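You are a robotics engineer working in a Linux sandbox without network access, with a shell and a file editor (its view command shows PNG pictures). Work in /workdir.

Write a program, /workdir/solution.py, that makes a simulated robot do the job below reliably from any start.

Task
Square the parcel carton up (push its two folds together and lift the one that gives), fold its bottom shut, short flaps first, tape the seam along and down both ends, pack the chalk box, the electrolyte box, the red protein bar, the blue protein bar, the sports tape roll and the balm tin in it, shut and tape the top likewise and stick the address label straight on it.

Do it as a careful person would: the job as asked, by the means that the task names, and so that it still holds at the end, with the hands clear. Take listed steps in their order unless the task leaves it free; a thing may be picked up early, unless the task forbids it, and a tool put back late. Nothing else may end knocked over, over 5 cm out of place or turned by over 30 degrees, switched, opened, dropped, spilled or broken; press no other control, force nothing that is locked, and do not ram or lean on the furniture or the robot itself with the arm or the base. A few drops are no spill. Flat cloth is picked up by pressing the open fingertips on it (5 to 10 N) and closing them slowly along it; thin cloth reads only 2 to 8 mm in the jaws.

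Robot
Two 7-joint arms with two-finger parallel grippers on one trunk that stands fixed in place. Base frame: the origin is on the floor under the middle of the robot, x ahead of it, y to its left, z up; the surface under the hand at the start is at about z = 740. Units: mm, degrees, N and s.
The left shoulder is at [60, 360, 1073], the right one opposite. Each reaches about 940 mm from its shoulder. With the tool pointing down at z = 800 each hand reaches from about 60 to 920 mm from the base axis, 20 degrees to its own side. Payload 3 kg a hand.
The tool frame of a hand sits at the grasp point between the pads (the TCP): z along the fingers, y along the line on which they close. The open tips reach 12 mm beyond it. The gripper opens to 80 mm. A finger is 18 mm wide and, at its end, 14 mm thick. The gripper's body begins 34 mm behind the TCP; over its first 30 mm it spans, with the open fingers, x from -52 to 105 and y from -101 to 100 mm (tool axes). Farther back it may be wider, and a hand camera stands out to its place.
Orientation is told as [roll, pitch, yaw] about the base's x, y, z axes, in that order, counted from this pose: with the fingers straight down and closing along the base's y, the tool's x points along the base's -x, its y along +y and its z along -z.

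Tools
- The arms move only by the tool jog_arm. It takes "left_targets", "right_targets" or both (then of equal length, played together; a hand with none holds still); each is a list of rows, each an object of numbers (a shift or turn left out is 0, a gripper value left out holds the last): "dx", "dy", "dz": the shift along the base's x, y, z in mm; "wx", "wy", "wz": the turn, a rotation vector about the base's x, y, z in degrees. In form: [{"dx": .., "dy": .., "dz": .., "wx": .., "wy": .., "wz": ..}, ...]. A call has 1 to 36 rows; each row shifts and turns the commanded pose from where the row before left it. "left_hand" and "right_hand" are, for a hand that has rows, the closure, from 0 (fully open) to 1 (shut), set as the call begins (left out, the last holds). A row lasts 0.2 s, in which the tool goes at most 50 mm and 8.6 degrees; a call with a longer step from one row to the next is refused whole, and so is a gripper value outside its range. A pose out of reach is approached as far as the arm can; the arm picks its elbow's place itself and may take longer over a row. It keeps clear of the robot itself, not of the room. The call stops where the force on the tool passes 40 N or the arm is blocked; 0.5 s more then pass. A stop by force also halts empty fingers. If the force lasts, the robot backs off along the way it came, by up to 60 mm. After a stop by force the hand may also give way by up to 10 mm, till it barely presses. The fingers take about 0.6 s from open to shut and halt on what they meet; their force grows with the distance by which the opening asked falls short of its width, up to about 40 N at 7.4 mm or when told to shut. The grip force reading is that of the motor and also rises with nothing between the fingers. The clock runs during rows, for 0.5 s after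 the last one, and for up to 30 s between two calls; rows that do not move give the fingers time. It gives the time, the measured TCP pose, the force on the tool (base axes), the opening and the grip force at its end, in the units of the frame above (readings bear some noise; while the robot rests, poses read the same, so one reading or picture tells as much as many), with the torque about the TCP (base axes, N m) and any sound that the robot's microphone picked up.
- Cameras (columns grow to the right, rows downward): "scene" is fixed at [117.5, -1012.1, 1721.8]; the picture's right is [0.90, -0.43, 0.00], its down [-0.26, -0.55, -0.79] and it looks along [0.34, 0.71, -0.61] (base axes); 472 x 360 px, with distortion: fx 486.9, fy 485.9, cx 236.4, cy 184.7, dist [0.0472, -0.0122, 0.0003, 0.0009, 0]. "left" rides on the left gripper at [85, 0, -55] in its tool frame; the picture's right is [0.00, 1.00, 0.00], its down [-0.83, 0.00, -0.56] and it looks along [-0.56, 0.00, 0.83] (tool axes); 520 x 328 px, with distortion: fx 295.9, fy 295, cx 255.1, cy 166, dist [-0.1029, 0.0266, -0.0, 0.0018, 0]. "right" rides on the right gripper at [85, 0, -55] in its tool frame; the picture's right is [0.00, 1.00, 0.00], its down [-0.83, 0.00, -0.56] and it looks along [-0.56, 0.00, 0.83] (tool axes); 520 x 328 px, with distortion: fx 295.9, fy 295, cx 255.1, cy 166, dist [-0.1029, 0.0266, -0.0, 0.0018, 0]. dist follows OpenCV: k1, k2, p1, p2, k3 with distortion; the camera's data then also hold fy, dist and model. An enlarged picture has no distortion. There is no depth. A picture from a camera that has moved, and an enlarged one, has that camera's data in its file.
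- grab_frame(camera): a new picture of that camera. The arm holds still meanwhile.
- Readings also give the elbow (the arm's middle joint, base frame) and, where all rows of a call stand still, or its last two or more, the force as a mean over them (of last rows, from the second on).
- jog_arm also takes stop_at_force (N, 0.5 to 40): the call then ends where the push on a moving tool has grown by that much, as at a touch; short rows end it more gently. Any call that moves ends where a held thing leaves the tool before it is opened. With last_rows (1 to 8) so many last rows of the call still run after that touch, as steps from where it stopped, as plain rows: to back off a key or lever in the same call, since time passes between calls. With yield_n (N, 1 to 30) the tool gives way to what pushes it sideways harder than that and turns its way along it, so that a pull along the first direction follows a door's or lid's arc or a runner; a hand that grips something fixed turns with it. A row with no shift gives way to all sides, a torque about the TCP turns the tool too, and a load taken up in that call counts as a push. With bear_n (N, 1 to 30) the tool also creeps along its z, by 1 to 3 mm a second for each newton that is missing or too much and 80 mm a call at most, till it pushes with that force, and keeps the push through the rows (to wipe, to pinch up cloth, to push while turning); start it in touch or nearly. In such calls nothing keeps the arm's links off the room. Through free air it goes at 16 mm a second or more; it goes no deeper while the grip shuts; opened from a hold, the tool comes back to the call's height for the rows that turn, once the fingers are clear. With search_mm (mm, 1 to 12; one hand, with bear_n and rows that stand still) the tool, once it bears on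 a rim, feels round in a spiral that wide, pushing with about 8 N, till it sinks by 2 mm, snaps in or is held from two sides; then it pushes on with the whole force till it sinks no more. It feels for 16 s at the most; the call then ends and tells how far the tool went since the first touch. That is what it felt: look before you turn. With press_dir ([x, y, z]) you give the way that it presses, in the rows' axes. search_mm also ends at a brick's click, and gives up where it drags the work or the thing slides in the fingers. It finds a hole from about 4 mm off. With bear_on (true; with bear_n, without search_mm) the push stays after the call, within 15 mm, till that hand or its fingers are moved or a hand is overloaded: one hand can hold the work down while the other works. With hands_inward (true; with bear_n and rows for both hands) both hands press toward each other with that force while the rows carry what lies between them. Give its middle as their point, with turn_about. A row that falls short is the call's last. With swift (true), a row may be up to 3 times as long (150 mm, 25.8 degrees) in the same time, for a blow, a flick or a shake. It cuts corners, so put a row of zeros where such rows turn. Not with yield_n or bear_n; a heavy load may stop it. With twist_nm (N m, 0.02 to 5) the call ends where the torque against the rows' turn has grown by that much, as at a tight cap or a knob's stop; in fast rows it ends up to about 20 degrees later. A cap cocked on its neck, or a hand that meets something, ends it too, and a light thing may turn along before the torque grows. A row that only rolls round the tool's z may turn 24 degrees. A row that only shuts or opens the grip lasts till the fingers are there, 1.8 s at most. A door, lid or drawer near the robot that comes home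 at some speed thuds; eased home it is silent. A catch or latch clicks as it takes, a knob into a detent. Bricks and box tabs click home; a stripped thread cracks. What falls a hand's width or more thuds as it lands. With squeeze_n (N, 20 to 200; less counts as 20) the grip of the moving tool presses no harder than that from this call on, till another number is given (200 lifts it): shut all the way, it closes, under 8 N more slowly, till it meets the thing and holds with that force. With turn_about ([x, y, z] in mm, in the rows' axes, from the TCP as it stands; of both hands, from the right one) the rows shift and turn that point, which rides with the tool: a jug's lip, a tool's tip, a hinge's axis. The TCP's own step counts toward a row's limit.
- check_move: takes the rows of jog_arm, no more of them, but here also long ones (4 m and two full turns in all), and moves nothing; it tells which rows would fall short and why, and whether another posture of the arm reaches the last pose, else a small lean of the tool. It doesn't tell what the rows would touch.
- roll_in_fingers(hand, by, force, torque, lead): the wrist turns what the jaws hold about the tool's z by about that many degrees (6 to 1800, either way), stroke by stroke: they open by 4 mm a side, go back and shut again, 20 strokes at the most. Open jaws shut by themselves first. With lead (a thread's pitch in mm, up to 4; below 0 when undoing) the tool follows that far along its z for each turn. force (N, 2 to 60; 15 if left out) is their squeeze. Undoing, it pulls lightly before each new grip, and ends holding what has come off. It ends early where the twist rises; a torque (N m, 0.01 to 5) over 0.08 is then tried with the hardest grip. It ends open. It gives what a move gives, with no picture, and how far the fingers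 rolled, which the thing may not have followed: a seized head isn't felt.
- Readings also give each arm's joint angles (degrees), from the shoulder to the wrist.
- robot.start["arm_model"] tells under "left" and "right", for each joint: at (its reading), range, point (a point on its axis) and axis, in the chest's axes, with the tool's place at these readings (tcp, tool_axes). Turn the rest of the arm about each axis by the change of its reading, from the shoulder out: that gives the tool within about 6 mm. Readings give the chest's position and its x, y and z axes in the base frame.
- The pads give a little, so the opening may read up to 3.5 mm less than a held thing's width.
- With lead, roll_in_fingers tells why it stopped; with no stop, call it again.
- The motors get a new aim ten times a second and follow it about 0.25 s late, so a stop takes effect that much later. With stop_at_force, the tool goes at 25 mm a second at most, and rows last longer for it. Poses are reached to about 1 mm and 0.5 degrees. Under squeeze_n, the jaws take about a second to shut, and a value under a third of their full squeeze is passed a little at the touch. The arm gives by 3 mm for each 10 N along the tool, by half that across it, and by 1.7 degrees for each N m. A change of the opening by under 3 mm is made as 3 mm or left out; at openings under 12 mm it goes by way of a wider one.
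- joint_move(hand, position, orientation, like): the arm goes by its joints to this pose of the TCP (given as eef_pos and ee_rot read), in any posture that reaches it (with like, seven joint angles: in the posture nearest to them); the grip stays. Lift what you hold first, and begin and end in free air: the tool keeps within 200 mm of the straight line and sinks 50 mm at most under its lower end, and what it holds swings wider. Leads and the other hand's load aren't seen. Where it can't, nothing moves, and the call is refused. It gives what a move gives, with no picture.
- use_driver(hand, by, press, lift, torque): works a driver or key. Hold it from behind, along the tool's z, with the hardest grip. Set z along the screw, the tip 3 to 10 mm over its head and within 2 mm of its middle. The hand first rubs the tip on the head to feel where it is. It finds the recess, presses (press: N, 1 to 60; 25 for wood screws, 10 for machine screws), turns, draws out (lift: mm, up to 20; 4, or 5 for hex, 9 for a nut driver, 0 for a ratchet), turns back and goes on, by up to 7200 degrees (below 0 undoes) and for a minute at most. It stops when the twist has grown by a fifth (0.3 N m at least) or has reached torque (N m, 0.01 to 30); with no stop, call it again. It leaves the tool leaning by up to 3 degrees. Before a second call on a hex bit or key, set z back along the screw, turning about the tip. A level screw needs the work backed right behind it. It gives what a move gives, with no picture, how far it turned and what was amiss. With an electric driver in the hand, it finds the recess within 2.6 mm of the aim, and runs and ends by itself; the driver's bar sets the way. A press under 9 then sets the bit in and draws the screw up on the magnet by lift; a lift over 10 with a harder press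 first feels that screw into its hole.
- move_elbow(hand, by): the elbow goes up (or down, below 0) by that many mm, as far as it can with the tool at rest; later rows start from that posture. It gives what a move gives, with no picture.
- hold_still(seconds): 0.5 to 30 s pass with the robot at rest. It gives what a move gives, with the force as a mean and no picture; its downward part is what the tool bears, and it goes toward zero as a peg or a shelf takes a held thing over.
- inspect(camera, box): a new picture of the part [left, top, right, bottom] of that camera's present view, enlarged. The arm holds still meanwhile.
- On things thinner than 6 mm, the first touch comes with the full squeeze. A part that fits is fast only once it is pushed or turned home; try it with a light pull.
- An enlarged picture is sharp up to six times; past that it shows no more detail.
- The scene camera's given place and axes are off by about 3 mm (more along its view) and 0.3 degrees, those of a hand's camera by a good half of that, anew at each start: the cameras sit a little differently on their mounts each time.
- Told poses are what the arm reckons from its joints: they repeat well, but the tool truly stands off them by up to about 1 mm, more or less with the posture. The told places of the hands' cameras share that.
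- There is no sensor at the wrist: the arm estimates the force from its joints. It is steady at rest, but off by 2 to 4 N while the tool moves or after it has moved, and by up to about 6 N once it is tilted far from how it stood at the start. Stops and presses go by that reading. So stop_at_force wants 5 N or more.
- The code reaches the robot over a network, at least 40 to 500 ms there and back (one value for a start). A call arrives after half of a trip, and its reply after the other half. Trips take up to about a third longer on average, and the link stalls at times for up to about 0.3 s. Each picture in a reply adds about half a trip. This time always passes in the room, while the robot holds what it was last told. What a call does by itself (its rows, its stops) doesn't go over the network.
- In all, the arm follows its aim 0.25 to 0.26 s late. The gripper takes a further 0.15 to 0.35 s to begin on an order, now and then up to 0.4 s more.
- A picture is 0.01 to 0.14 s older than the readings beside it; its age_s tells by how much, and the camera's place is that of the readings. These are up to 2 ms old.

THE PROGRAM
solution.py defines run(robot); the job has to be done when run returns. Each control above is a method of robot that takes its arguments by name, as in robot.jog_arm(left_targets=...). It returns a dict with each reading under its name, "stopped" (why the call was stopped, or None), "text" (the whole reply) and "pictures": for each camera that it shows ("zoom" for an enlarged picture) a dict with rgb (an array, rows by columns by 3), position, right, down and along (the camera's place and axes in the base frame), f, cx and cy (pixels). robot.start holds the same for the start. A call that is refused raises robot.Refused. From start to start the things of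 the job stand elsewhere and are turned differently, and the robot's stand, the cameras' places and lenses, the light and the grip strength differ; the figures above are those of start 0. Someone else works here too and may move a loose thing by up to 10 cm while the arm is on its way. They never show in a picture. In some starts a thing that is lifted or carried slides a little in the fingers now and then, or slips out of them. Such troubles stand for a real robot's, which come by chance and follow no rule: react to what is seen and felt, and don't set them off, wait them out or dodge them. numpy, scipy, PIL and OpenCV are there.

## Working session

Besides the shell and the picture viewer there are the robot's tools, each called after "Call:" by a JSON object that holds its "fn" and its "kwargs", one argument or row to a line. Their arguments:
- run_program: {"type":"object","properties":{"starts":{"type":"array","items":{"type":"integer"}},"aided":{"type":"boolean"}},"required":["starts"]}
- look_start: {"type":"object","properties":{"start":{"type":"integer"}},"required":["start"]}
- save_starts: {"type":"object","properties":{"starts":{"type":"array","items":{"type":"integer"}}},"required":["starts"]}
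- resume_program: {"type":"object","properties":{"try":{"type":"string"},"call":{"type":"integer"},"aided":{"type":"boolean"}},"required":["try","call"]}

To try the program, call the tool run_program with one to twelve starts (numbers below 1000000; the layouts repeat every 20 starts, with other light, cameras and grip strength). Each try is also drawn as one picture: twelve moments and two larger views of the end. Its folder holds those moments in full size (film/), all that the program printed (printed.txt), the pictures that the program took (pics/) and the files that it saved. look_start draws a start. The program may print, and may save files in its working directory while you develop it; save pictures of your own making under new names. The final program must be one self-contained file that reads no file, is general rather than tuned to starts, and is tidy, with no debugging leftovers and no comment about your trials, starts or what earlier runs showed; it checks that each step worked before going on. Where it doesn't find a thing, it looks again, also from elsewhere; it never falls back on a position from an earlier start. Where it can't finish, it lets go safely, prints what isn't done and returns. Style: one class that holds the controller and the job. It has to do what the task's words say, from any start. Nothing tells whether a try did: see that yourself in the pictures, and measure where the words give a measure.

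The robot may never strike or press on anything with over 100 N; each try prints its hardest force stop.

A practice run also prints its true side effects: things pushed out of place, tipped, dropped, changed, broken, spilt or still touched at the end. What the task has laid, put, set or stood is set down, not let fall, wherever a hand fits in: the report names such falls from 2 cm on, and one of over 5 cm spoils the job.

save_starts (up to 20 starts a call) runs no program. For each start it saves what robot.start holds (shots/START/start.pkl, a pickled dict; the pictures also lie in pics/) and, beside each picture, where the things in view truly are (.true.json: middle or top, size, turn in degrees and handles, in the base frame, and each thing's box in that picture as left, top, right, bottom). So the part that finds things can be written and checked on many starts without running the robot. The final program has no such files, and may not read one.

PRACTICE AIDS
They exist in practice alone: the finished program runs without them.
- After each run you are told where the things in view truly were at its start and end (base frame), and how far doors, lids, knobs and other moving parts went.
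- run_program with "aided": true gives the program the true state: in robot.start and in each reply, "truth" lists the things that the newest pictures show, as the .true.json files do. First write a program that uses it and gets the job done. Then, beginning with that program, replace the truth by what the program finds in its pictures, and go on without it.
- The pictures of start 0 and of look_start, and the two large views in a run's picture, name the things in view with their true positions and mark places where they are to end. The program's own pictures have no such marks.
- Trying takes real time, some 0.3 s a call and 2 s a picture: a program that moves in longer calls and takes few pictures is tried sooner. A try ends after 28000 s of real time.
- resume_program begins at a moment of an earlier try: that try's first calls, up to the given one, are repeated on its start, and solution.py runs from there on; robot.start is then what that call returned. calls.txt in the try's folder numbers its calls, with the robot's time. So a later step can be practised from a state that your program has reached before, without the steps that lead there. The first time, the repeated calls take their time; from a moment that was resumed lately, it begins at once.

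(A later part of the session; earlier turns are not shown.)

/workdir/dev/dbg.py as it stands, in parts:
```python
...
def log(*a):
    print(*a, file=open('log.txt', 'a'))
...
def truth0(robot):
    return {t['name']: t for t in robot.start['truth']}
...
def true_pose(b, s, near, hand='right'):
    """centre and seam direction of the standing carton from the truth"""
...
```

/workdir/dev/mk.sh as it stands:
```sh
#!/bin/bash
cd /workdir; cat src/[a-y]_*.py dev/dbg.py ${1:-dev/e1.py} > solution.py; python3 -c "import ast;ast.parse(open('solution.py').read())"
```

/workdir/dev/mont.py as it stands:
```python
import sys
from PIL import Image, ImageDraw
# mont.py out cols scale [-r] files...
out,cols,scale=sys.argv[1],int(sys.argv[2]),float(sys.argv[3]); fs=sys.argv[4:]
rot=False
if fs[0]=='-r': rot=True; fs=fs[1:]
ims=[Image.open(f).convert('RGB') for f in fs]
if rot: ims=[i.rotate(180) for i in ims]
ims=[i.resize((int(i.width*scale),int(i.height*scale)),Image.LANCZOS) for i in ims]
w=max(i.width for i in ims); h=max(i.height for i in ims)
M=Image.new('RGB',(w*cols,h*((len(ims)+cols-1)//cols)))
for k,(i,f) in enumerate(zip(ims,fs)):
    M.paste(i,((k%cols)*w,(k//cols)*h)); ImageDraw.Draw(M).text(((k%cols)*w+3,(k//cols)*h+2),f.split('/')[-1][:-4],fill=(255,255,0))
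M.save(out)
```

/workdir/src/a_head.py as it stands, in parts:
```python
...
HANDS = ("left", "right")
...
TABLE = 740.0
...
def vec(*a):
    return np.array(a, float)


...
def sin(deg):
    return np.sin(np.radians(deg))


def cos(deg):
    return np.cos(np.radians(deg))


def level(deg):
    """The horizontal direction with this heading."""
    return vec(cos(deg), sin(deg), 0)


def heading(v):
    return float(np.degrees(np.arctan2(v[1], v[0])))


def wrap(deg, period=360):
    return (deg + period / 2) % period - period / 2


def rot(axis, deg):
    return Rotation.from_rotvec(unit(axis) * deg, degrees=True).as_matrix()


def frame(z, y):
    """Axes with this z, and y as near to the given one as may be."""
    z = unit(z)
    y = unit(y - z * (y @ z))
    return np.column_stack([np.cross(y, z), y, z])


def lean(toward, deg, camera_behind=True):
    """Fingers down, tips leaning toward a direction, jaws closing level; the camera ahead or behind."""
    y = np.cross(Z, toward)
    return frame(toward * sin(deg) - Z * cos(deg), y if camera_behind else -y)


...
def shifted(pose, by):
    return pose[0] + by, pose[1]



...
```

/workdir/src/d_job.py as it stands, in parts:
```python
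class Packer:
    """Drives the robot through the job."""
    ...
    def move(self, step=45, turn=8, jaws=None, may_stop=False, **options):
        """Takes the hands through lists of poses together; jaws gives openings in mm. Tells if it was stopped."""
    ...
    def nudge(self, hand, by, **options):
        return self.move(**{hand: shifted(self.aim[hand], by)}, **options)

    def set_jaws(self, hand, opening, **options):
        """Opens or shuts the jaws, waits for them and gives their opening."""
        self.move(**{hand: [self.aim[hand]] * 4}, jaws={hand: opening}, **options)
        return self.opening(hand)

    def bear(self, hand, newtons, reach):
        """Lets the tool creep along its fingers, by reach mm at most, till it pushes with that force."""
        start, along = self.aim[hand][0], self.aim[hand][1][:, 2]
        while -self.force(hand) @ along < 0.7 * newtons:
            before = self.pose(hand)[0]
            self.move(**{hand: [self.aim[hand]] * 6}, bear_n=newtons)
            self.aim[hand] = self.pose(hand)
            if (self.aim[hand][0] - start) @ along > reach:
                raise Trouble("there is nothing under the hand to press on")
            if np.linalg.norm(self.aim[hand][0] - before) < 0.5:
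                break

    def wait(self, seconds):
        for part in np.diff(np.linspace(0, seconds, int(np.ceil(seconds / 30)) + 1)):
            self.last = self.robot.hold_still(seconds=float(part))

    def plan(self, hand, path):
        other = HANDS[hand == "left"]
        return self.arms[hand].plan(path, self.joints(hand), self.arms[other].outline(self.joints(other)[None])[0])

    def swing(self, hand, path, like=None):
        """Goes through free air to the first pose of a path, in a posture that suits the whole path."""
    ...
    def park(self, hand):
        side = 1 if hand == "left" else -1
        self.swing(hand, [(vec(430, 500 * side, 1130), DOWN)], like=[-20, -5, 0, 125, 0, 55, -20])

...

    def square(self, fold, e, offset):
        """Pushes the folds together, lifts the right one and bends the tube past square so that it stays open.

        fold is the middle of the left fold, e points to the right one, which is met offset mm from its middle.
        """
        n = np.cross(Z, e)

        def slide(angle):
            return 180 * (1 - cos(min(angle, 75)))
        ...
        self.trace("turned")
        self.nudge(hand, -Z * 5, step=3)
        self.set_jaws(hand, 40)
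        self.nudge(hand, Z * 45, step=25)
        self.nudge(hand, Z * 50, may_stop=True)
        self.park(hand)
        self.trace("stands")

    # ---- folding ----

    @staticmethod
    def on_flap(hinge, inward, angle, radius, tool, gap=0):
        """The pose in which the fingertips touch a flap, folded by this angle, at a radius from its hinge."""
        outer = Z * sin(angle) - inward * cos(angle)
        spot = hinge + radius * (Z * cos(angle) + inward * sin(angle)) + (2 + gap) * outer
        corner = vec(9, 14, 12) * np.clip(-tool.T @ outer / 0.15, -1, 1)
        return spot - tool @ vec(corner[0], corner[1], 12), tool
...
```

```bash
cd /workdir && python3 - <<'EOF'
s=open('/workdir/src/d_job.py').read()
i=s.index('    def square('); j=s.index('    # ---- folding ----')
s=s[:i]+'''    def open_tube(self, fold, e, offset):
        """Pushes the folds together, lifts the right one and holds the tube open till the creases keep some set.

        fold is the middle of the left fold, e points to the right one, which is met offset mm from its middle.
        """
        n = np.cross(Z, e)

        def slide(angle):
            return 180 * (1 - cos(min(angle, 75)))

        def left(angle, press):
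            tilt = np.interp(angle, [42, 60, 75, 88], [0, 12, 29, 39])
            clear = np.interp(angle, [12, 30, 75, 88], [1.2, 4, 4, 14])
            under = max(0, clear + 18 * sin(tilt) - 5) * cos(angle) / sin(angle)
            along = slide(angle) + under - 12 * sin(tilt) - 9 * cos(tilt) + press
            return fold + e * along + n * offset / 3 + Z * (clear + 12 * cos(tilt) + 9 * sin(tilt)), lean(e, tilt)

        def right(angle, press, slid):
            edge = fold + e * (slid + 240 + 170 * cos(angle)) + n * offset + Z * (170 * sin(angle) + 1.5)
            return edge + e * (9 - press) + Z * 8, lean(-e, 0)

        beside = left(2, -7), right(2, -7, 0)
        inside = shifted(beside[0], e * 22 + Z * 13), shifted(beside[1], -e * 22 + Z * 17)
        self.move(left=shifted(inside[0], Z * 170), right=shifted(inside[1], Z * 170), jaws=dict(left=64, right=6))
        self.move(left=shifted(inside[0], Z * 20), right=shifted(inside[1], Z * 20))
        self.move(left=[inside[0], shifted(inside[0], -e * 22), beside[0]],
                  right=[inside[1], shifted(inside[1], e * 22), beside[1]], step=4)
        self.move(left=left(2, 13), right=right(2, 13, 0), step=3)
        angles = np.r_[3, 4, 5, 6, 8, 10, 12, np.linspace(15, 75, 20), 78, 81]
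        presses = np.interp(angles, [6, 12, 25, 45], [13, 6, 3, 1.5])
        self.move(left=[left(a, p) for a, p in zip(angles, presses)],
                  right=[right(a, p, slide(a)) for a, p in zip(angles, presses)])
        self.trace("open")
        self.wait(22)
        self.move(left=left(75, 0), right=right(75, 0, slide(75)))
        self.move(right=[right(a, (a - 75) / 2, slide(75)) for a in np.linspace(70, 40, 7)], step=12)
        self.nudge("left", -e * 25, step=6)
        self.move(left=(self.aim["left"][0] - e * 25 + Z * 260, lean(e, 0)), right=shifted(self.aim["right"], Z * 160))
        return fold + e * slide(75)

    def stand_up(self, middle, e, half, goal, seam):
        """Pinches the upper long flap of the lying carton and turns it up, so that the carton stands at goal.

        middle is the centre of the walls, e runs along them to the right, and half is how far the carton reaches
        beyond its middle, away from the robot.
        """
        n, rise = np.cross(Z, e), middle[2] - TABLE
        swivel = wrap(seam - heading(-e))
        grip = middle + e * 35 - n * 112 + Z * (rise - 1.75)

        def path(skew, side):
            tool = frame(rot(Z, skew) @ n, Z * side)
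            before = grip - tool[:, 2] * 65
            poses = [(before + Z * 150, tool), (before, tool), (grip, tool)]
            for k in np.linspace(0, 1, 13):
                turn = rot(Z, swivel * k * k) @ rot(-e, 90 * k)
                height = 25 - 20 * k + half * sin(90 * k) + rise * cos(90 * k)
                centre = (middle + (goal - middle) * k) * vec(1, 1, 0) + Z * (TABLE + height)
                poses.append((centre + turn @ (grip - middle), turn @ tool))
            return poses + [shifted(poses[-1], Z * 50)]

        ways = [(h, path(skew, side)) for h, skew, side in
                (("left", 0, 1), ("left", -15, 1), ("left", 0, -1), ("right", 15, 1), ("right", 0, -1))]
        hand, way = max(ways, key=lambda w: self.plan(*w)[0])
        self.set_jaws(hand, 80)
        self.swing(hand, way)
        self.move(**{hand: way[1]})
        self.move(**{hand: way[2]}, step=20)
        self.set_jaws(hand, 0)
        self.trace(hand + " pinched")
        self.move(**{hand: way[3:-1]}, step=20, turn=5)
        self.trace("turned")
        self.nudge(hand, -Z * 5, step=3)
        self.set_jaws(hand, 40)
        self.nudge(hand, Z * 50, step=25)
        self.nudge(hand, Z * 50, may_stop=True)
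        self.trace("stands")

    def true_up(self, centre, s, slant, goal, seam):
        """Takes the standing tube's sharp corners between open fingers and bends it past square, so that it ends square."""
        turn = wrap(seam - heading(s))

        def fork(hand, angle, back=0):
            share = np.interp(angle, [slant, 125], [0, 1]) if angle > 0 else 1
            angle, side = abs(angle), 1 if hand == "left" else -1
            e = -rot(Z, turn * share) @ s
            inward = side * rot(Z, angle / 2) @ e
            corner = centre + (goal - centre) * share - side * (120 * e + 85 * rot(Z, angle) @ e)
            depth = (32 * cos(angle / 2) - 3.5) / sin(angle / 2) - 9
            return corner + inward * (depth - back) + Z * 256, lean(inward, 0)

        for h in HANDS:
            self.set_jaws(h, 64)
            self.swing(h, [shifted(fork(h, slant, 65), Z * 70), fork(h, slant), fork(h, 135), fork(h, -80)])
        self.move(**{h: fork(h, slant, 65) for h in HANDS}, step=25)
        self.move(**{h: fork(h, slant) for h in HANDS}, step=12)
        self.trace("forked")
        self.move(**{h: [fork(h, a) for a in np.linspace(slant, 134, 24)] for h in HANDS}, step=10)
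        self.trace("th134")
        self.wait(27)
        self.move(**{h: [fork(h, -a) for a in np.linspace(134, 76, 12)] for h in HANDS}, step=10)
        self.move(**{h: [fork(h, -76, 12), shifted(fork(h, -76, 20), Z * 90)] for h in HANDS})
        self.trace("square")

'''+s[j:]
i=s.index('    def bear('); j=s.index('    def wait(')
s=s[:i]+s[j:]
open('/workdir/src/d_job.py','w').write(s)
EOF
cat > dev/e1.py <<'EOF'
def run(robot):
    b=Packer(robot); c=truth0(robot)['parcel carton']; e=level(c['yaw']); n=np.cross(Z,e); f=vec(*c['centre'][:2],TABLE)+85*e
    try:
        A=b.open_tube(f-205*e,e,-30); b.trace('opened'); log('   A',A.round(),'front wall',(A+120*e).round())
        b.park('left'); b.park('right')
        mid=A+e*(120+85*cos(47))+Z*66
        goal=vec(np.clip(f[0],470,580),np.clip(f[1],-90,0),TABLE); log('   goal',goal.round())
        b.stand_up(mid,e,136,goal,115)
        b.true_up(goal,level(115),50,goal,115)
        c,s=true_pose(b,level(115),goal)
    except Trouble as t: log('TROUBLE',t); b.trace('x')
EOF
dev/mk.sh
```

```text
(no output)
```

Call:
{"fn": "run_program", "kwargs": {
  "starts": [1,7],
  "aided": true
}}

```text
start 1: the program ran to its end; ended at 131 s after 46 calls; force stops 0; side effects: none; picture: runs/056_start1/film.png
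truly, at the start (base frame, mm): parcel carton middle [546.0, 3.0, 742.0], turned -90.0 degrees; chalk box middle [511.0, 180.0, 757.0], turned -9.0 degrees; parcel carton inside top [501.0, 3.0, 828.0], turned -90.0 degrees; electrolyte box middle [708.0, 193.0, 753.0], turned 92.0 degrees; red protein bar middle [404.0, 189.0, 749.0], turned 68.0 degrees; blue protein bar middle [753.0, 55.0, 749.0], turned 24.0 degrees; sports tape roll middle [513.0, 303.0, 752.0], turned 113.0 degrees; balm tin middle [510.0, 398.0, 751.0], turned 117.0 degrees; parcel carton back top flap middle [639.0, -167.0, 752.0], turned to 0.0 degrees (shut 90.0, open 0.0); parcel carton back wall middle [545.0, -167.0, 752.0], turned to 178.0 degrees (shut 90.0, open 0.0); parcel carton back bottom flap middle [451.0, -166.0, 752.0], turned to 0.0 degrees (shut 90.0, open 0.0); red tape gun middle [530.0, -363.0, 769.0], turned -13.0 degrees; parcel carton front top flap middle [639.0, 3.0, 742.0], turned to 0.0 degrees (shut 90.0, open 0.0); parcel carton left top flap middle [636.0, 38.0, 749.0], turned to 0.0 degrees (shut 90.0, open 0.0); parcel carton left wall middle [546.0, 38.0, 749.0], turned to 2.0 degrees (shut 90.0, open 0.0); parcel carton front bottom flap middle [452.0, 3.0, 742.0], turned to 0.0 degrees (shut 90.0, open 0.0)
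truly, at the end (base frame, mm): parcel carton middle [482.0, -49.0, 876.0], turned -49.0 degrees; chalk box middle [511.0, 184.0, 757.0], turned -5.0 degrees; parcel carton inside top [548.0, 8.0, 921.0], turned -49.0 degrees; electrolyte box middle [708.0, 193.0, 753.0], turned 92.0 degrees; red protein bar middle [404.0, 189.0, 749.0], turned 68.0 degrees; blue protein bar middle [753.0, 55.0, 749.0], turned 24.0 degrees; sports tape roll middle [513.0, 303.0, 752.0], turned 113.0 degrees; balm tin middle [510.0, 398.0, 751.0], turned 117.0 degrees; address label middle [661.0, -542.0, 815.0], turned -101.0 degrees; parcel carton right bottom flap middle [643.0, -163.0, 966.0], turned to 0.7 degrees (shut 90.0, open 0.0); parcel carton left bottom flap middle [487.0, 21.0, 966.0], turned to 0.6 degrees (shut 90.0, open 0.0); parcel carton back bottom flap middle [648.0, -94.0, 970.0], turned to 0.5 degrees (shut 90.0, open 0.0); parcel carton front bottom flap middle [482.0, -48.0, 970.0], turned to 0.7 degrees (shut 90.0, open 0.0); parcel carton right wall middle [643.0, -164.0, 876.0], turned to 33.1 degrees (shut 90.0, open 0.0); parcel carton left wall middle [487.0, 22.0, 876.0], turned to 33.1 degrees (shut 90.0, open 0.0); parcel carton back wall middle [648.0, -93.0, 876.0], turned to 146.9 degrees (shut 90.0, open 0.0)
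truly, parts that move: parcel carton back top flap turns from 90 (shut) to 0 (open) degrees: 0 at the start, 0 to 0.2 on the way, 0.2 at the end; parcel carton back wall turns from 90 (shut) to 0 (open) degrees: 178 at the start, 92.4 to 178 on the way, 146.9 at the end; parcel carton back bottom flap turns from 90 (shut) to 0 (open) degrees: 0 at the start, -1.8 to 0.9 on the way, 0.5 at the end; parcel carton front top flap turns from 90 (shut) to 0 (open) degrees: 0 at the start, 0 to 0.8 on the way, 0.7 at the end; parcel carton left top flap turns from 90 (shut) to 0 (open) degrees: 0 at the start, 0 to 0 on the way, 0 at the end; parcel carton left wall turns from 90 (shut) to 0 (open) degrees: 2 at the start, 2 to 87.6 on the way, 33.1 at the end; parcel carton front bottom flap turns from 90 (shut) to 0 (open) degrees: 0 at the start, 0 to 0.7 on the way, 0.7 at the end; parcel carton left bottom flap turns from 90 (shut) to 0 (open) degrees: 0 at the start, 0 to 0.6 on the way, 0.6 at the end

start 7: the program ran to its end; ended at 136 s after 46 calls; force stops 0; side effects: none; picture: runs/056_start7/film.png
truly, at the start (base frame, mm): parcel carton middle [456.0, 113.0, 742.0], turned -87.0 degrees; chalk box middle [623.0, 224.0, 757.0], turned 122.0 degrees; parcel carton inside top [411.0, 110.0, 828.0], turned -87.0 degrees; electrolyte box middle [390.0, 329.0, 753.0], turned 46.0 degrees; red protein bar middle [302.0, 433.0, 749.0], turned 143.0 degrees; blue protein bar middle [395.0, 511.0, 749.0], turned -84.0 degrees; sports tape roll middle [633.0, 379.0, 752.0], turned -94.0 degrees; balm tin middle [520.0, 412.0, 751.0], turned -19.0 degrees; address label middle [458.0, -406.0, 815.0], turned -94.0 degrees; parcel carton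 back top flap middle [558.0, -52.0, 752.0], turned to 0.0 degrees (shut 90.0, open 0.0); parcel carton back wall middle [465.0, -57.0, 752.0], turned to 178.0 degrees (shut 90.0, open 0.0); parcel carton front top flap middle [549.0, 118.0, 742.0], turned to 0.0 degrees (shut 90.0, open 0.0); parcel carton back bottom flap middle [371.0, -62.0, 752.0], turned to 0.0 degrees (shut 90.0, open 0.0); parcel carton left top flap middle [544.0, 152.0, 749.0], turned to 0.0 degrees (shut 90.0, open 0.0); parcel carton left wall middle [454.0, 148.0, 749.0], turned to 2.0 degrees (shut 90.0, open 0.0); parcel carton front bottom flap middle [362.0, 107.0, 742.0], turned to 0.0 degrees (shut 90.0, open 0.0)
truly, at the end (base frame, mm): parcel carton middle [407.0, 33.0, 876.0], turned -50.0 degrees; chalk box middle [624.0, 224.0, 757.0], turned 122.0 degrees; parcel carton inside top [473.0, 89.0, 921.0], turned -50.0 degrees; electrolyte box middle [390.0, 329.0, 753.0], turned 46.0 degrees; red protein bar middle [302.0, 433.0, 749.0], turned 143.0 degrees; blue protein bar middle [395.0, 511.0, 749.0], turned -84.0 degrees; sports tape roll middle [633.0, 379.0, 752.0], turned -94.0 degrees; balm tin middle [520.0, 412.0, 751.0], turned -19.0 degrees; address label middle [458.0, -406.0, 815.0], turned -94.0 degrees; parcel carton right bottom flap middle [567.0, -83.0, 966.0], turned to 0.4 degrees (shut 90.0, open 0.0); parcel carton left bottom flap middle [413.0, 103.0, 966.0], turned to 0.4 degrees (shut 90.0, open 0.0); parcel carton back bottom flap middle [572.0, -14.0, 970.0], turned to 0.8 degrees (shut 90.0, open 0.0); parcel carton front bottom flap middle [407.0, 33.0, 970.0], turned to 0.8 degrees (shut 90.0, open 0.0); parcel carton right wall middle [567.0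, -84.0, 876.0], turned to 33.2 degrees (shut 90.0, open 0.0); parcel carton left wall middle [413.0, 103.0, 876.0], turned to 33.2 degrees (shut 90.0, open 0.0); parcel carton back wall middle [573.0, -13.0, 876.0], turned to 146.8 degrees (shut 90.0, open 0.0)
truly, parts that move: parcel carton back top flap turns from 90 (shut) to 0 (open) degrees: 0 at the start, 0 to 0 on the way, 0 at the end; parcel carton back wall turns from 90 (shut) to 0 (open) degrees: 178 at the start, 92.5 to 178 on the way, 146.8 at the end; parcel carton front top flap turns from 90 (shut) to 0 (open) degrees: 0 at the start, 0 to 0.6 on the way, 0.6 at the end; parcel carton back bottom flap turns from 90 (shut) to 0 (open) degrees: 0 at the start, -1.9 to 0.8 on the way, 0.8 at the end; parcel carton left top flap turns from 90 (shut) to 0 (open) degrees: 0 at the start, 0 to 0 on the way, 0 at the end; parcel carton left wall turns from 90 (shut) to 0 (open) degrees: 2 at the start, 2 to 87.5 on the way, 33.2 at the end; parcel carton front bottom flap turns from 90 (shut) to 0 (open) degrees: 0 at the start, 0 to 0.8 on the way, 0.8 at the end; parcel carton left bottom flap turns from 90 (shut) to 0 (open) degrees: 0 at the start, 0 to 0.4 on the way, 0.4 at the end
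```

```bash
cd /workdir && for r in $(ls -d runs/*/ | sort -V | tail -2); do echo $r; cat $r/log.txt; done
```

```text
runs/056_start1/
open t17 [544, -135, 751] -91.0 4 kw=92 lw=88 L [0,0,1] o64 m37 R [0,-2,0] o6 m30
opened t47 [545, -133, 742] -90.0 0 kw=135 lw=45 L [1,-1,2] o64 m55 R [-2,1,-1] o6 m34
   A [546. -10. 740.] front wall [ 546. -130.  740.]
   goal [546. -82. 740.]
left pinched t65 [542, -135, 743] -90.0 1 kbf=1 kw=134 lw=46 L [-1,2,5] o3 m42 R [-2,1,-1] o6 m35
turned t71 [464, -81, 877] -65.0 88 kbf=-2 kw=126 lw=54 rw=54 L [0,0,2] o3 m71 R [-1,1,0] o6 m35
stands t76 [463, -77, 876] -65.0 90 kw=128 lw=52 rw=52 L [1,0,1] o40 m76 R [0,0,0] o6 m35
forked t90 [461, -62, 876] -66.0 90 fbf=1 kw=129 lw=51 rbf=2 rw=51 L [0,1,3] o64 m45 R [1,0,0] o64 m63
th134 t98 [460, -74, 876] -30.0 90 fbf=1 ftf=1 kw=157 lw=23 rbf=1 L [-1,1,2] o64 m57 R [0,0,0] o62 m48
square t130 [482, -49, 876] -49.0 90 fbf=1 kw=147 lbf=1 lw=33 rbf=1 rw=33 L [1,1,1] o64 m48 R [-2,0,-1] o65 m54
   pose [565. -71. 740.] 130.5 4
runs/056_start7/
open t17 [461, -25, 751] -88.0 3 kw=92 lw=88 L [0,1,-3] o64 m25 R [0,-1,1] o6 m23
opened t49 [459, -12, 742] -86.0 0 kw=135 lw=45 L [0,0,-3] o64 m30 R [0,0,1] o6 m23
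   A [457. 100. 740.] front wall [463. -20. 740.]
   goal [470.   0. 740.]
left pinched t70 [458, -14, 743] -86.0 1 kbf=1 kw=134 lw=46 L [-1,-1,-1] o3 m36 R [0,1,1] o6 m35
turned t76 [384, 9, 878] -65.0 88 kbf=-2 kw=126 lw=54 rw=54 L [-1,-1,-3] o3 m32 R [0,0,1] o6 m35
stands t81 [384, 16, 876] -64.0 90 kw=129 lw=51 rw=51 L [0,0,-1] o40 m35 R [1,0,1] o6 m35
forked t96 [386, 19, 876] -65.0 90 fbf=1 kw=129 lw=51 rbf=1 rw=51 L [0,1,-1] o64 m27 R [1,0,0] o64 m54
th134 t103 [383, 9, 876] -30.0 90 fbf=1 kbf=1 kw=156 lw=24 rw=24 L [-1,1,0] o64 m35 R [1,1,2] o64 m61
square t136 [407, 33, 876] -50.0 90 fbf=1 kbf=1 kw=147 lw=33 rw=33 L [0,0,-2] o64 m30 R [1,1,0] o64 m70
   pose [490.    9.8 740. ] 130.5 4
```

```bash
cd /workdir && r=runs/056_start7; python3 dev/mont.py /tmp/m.png 3 1 $r/t0[5-8]*.png runs/056_start1/t0[6-7]*.png
```

```text
(no output)
```

View /tmp/m.png

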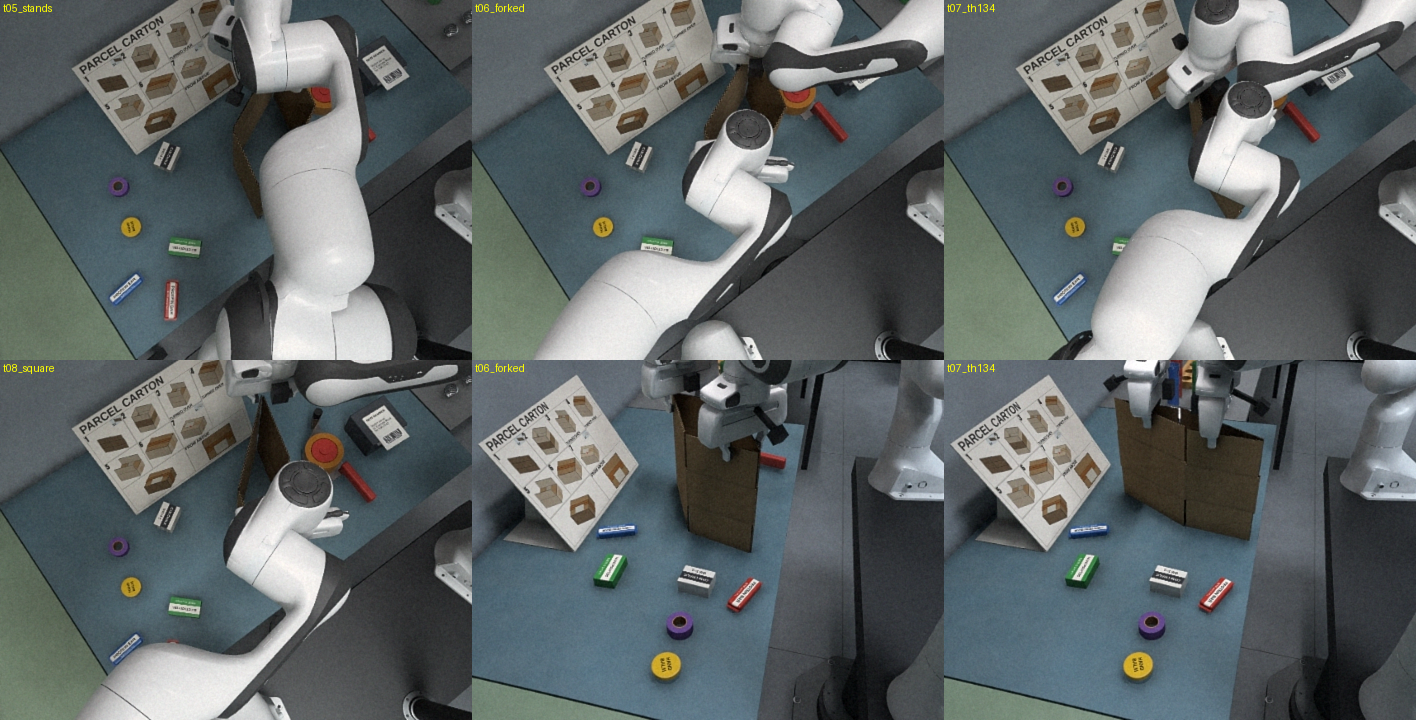

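```bash
cd /workdir && ls && wc -l src/*.py dev/*.py
```

```text
dev
pics
runs
shots
solution.py
src
start0
   83 src/a_head.py
   68 src/b_arm.py
  308 src/d_job.py
  244 dev/base.py
   40 dev/col.py
   55 dev/dbg.py
   11 dev/e1.py
   25 dev/k1.py
   17 dev/k2.py
   32 dev/k3.py
   83 dev/kin.py
   18 dev/lay.py
   14 dev/mont.py
   26 dev/ortho.py
 1024 total
```

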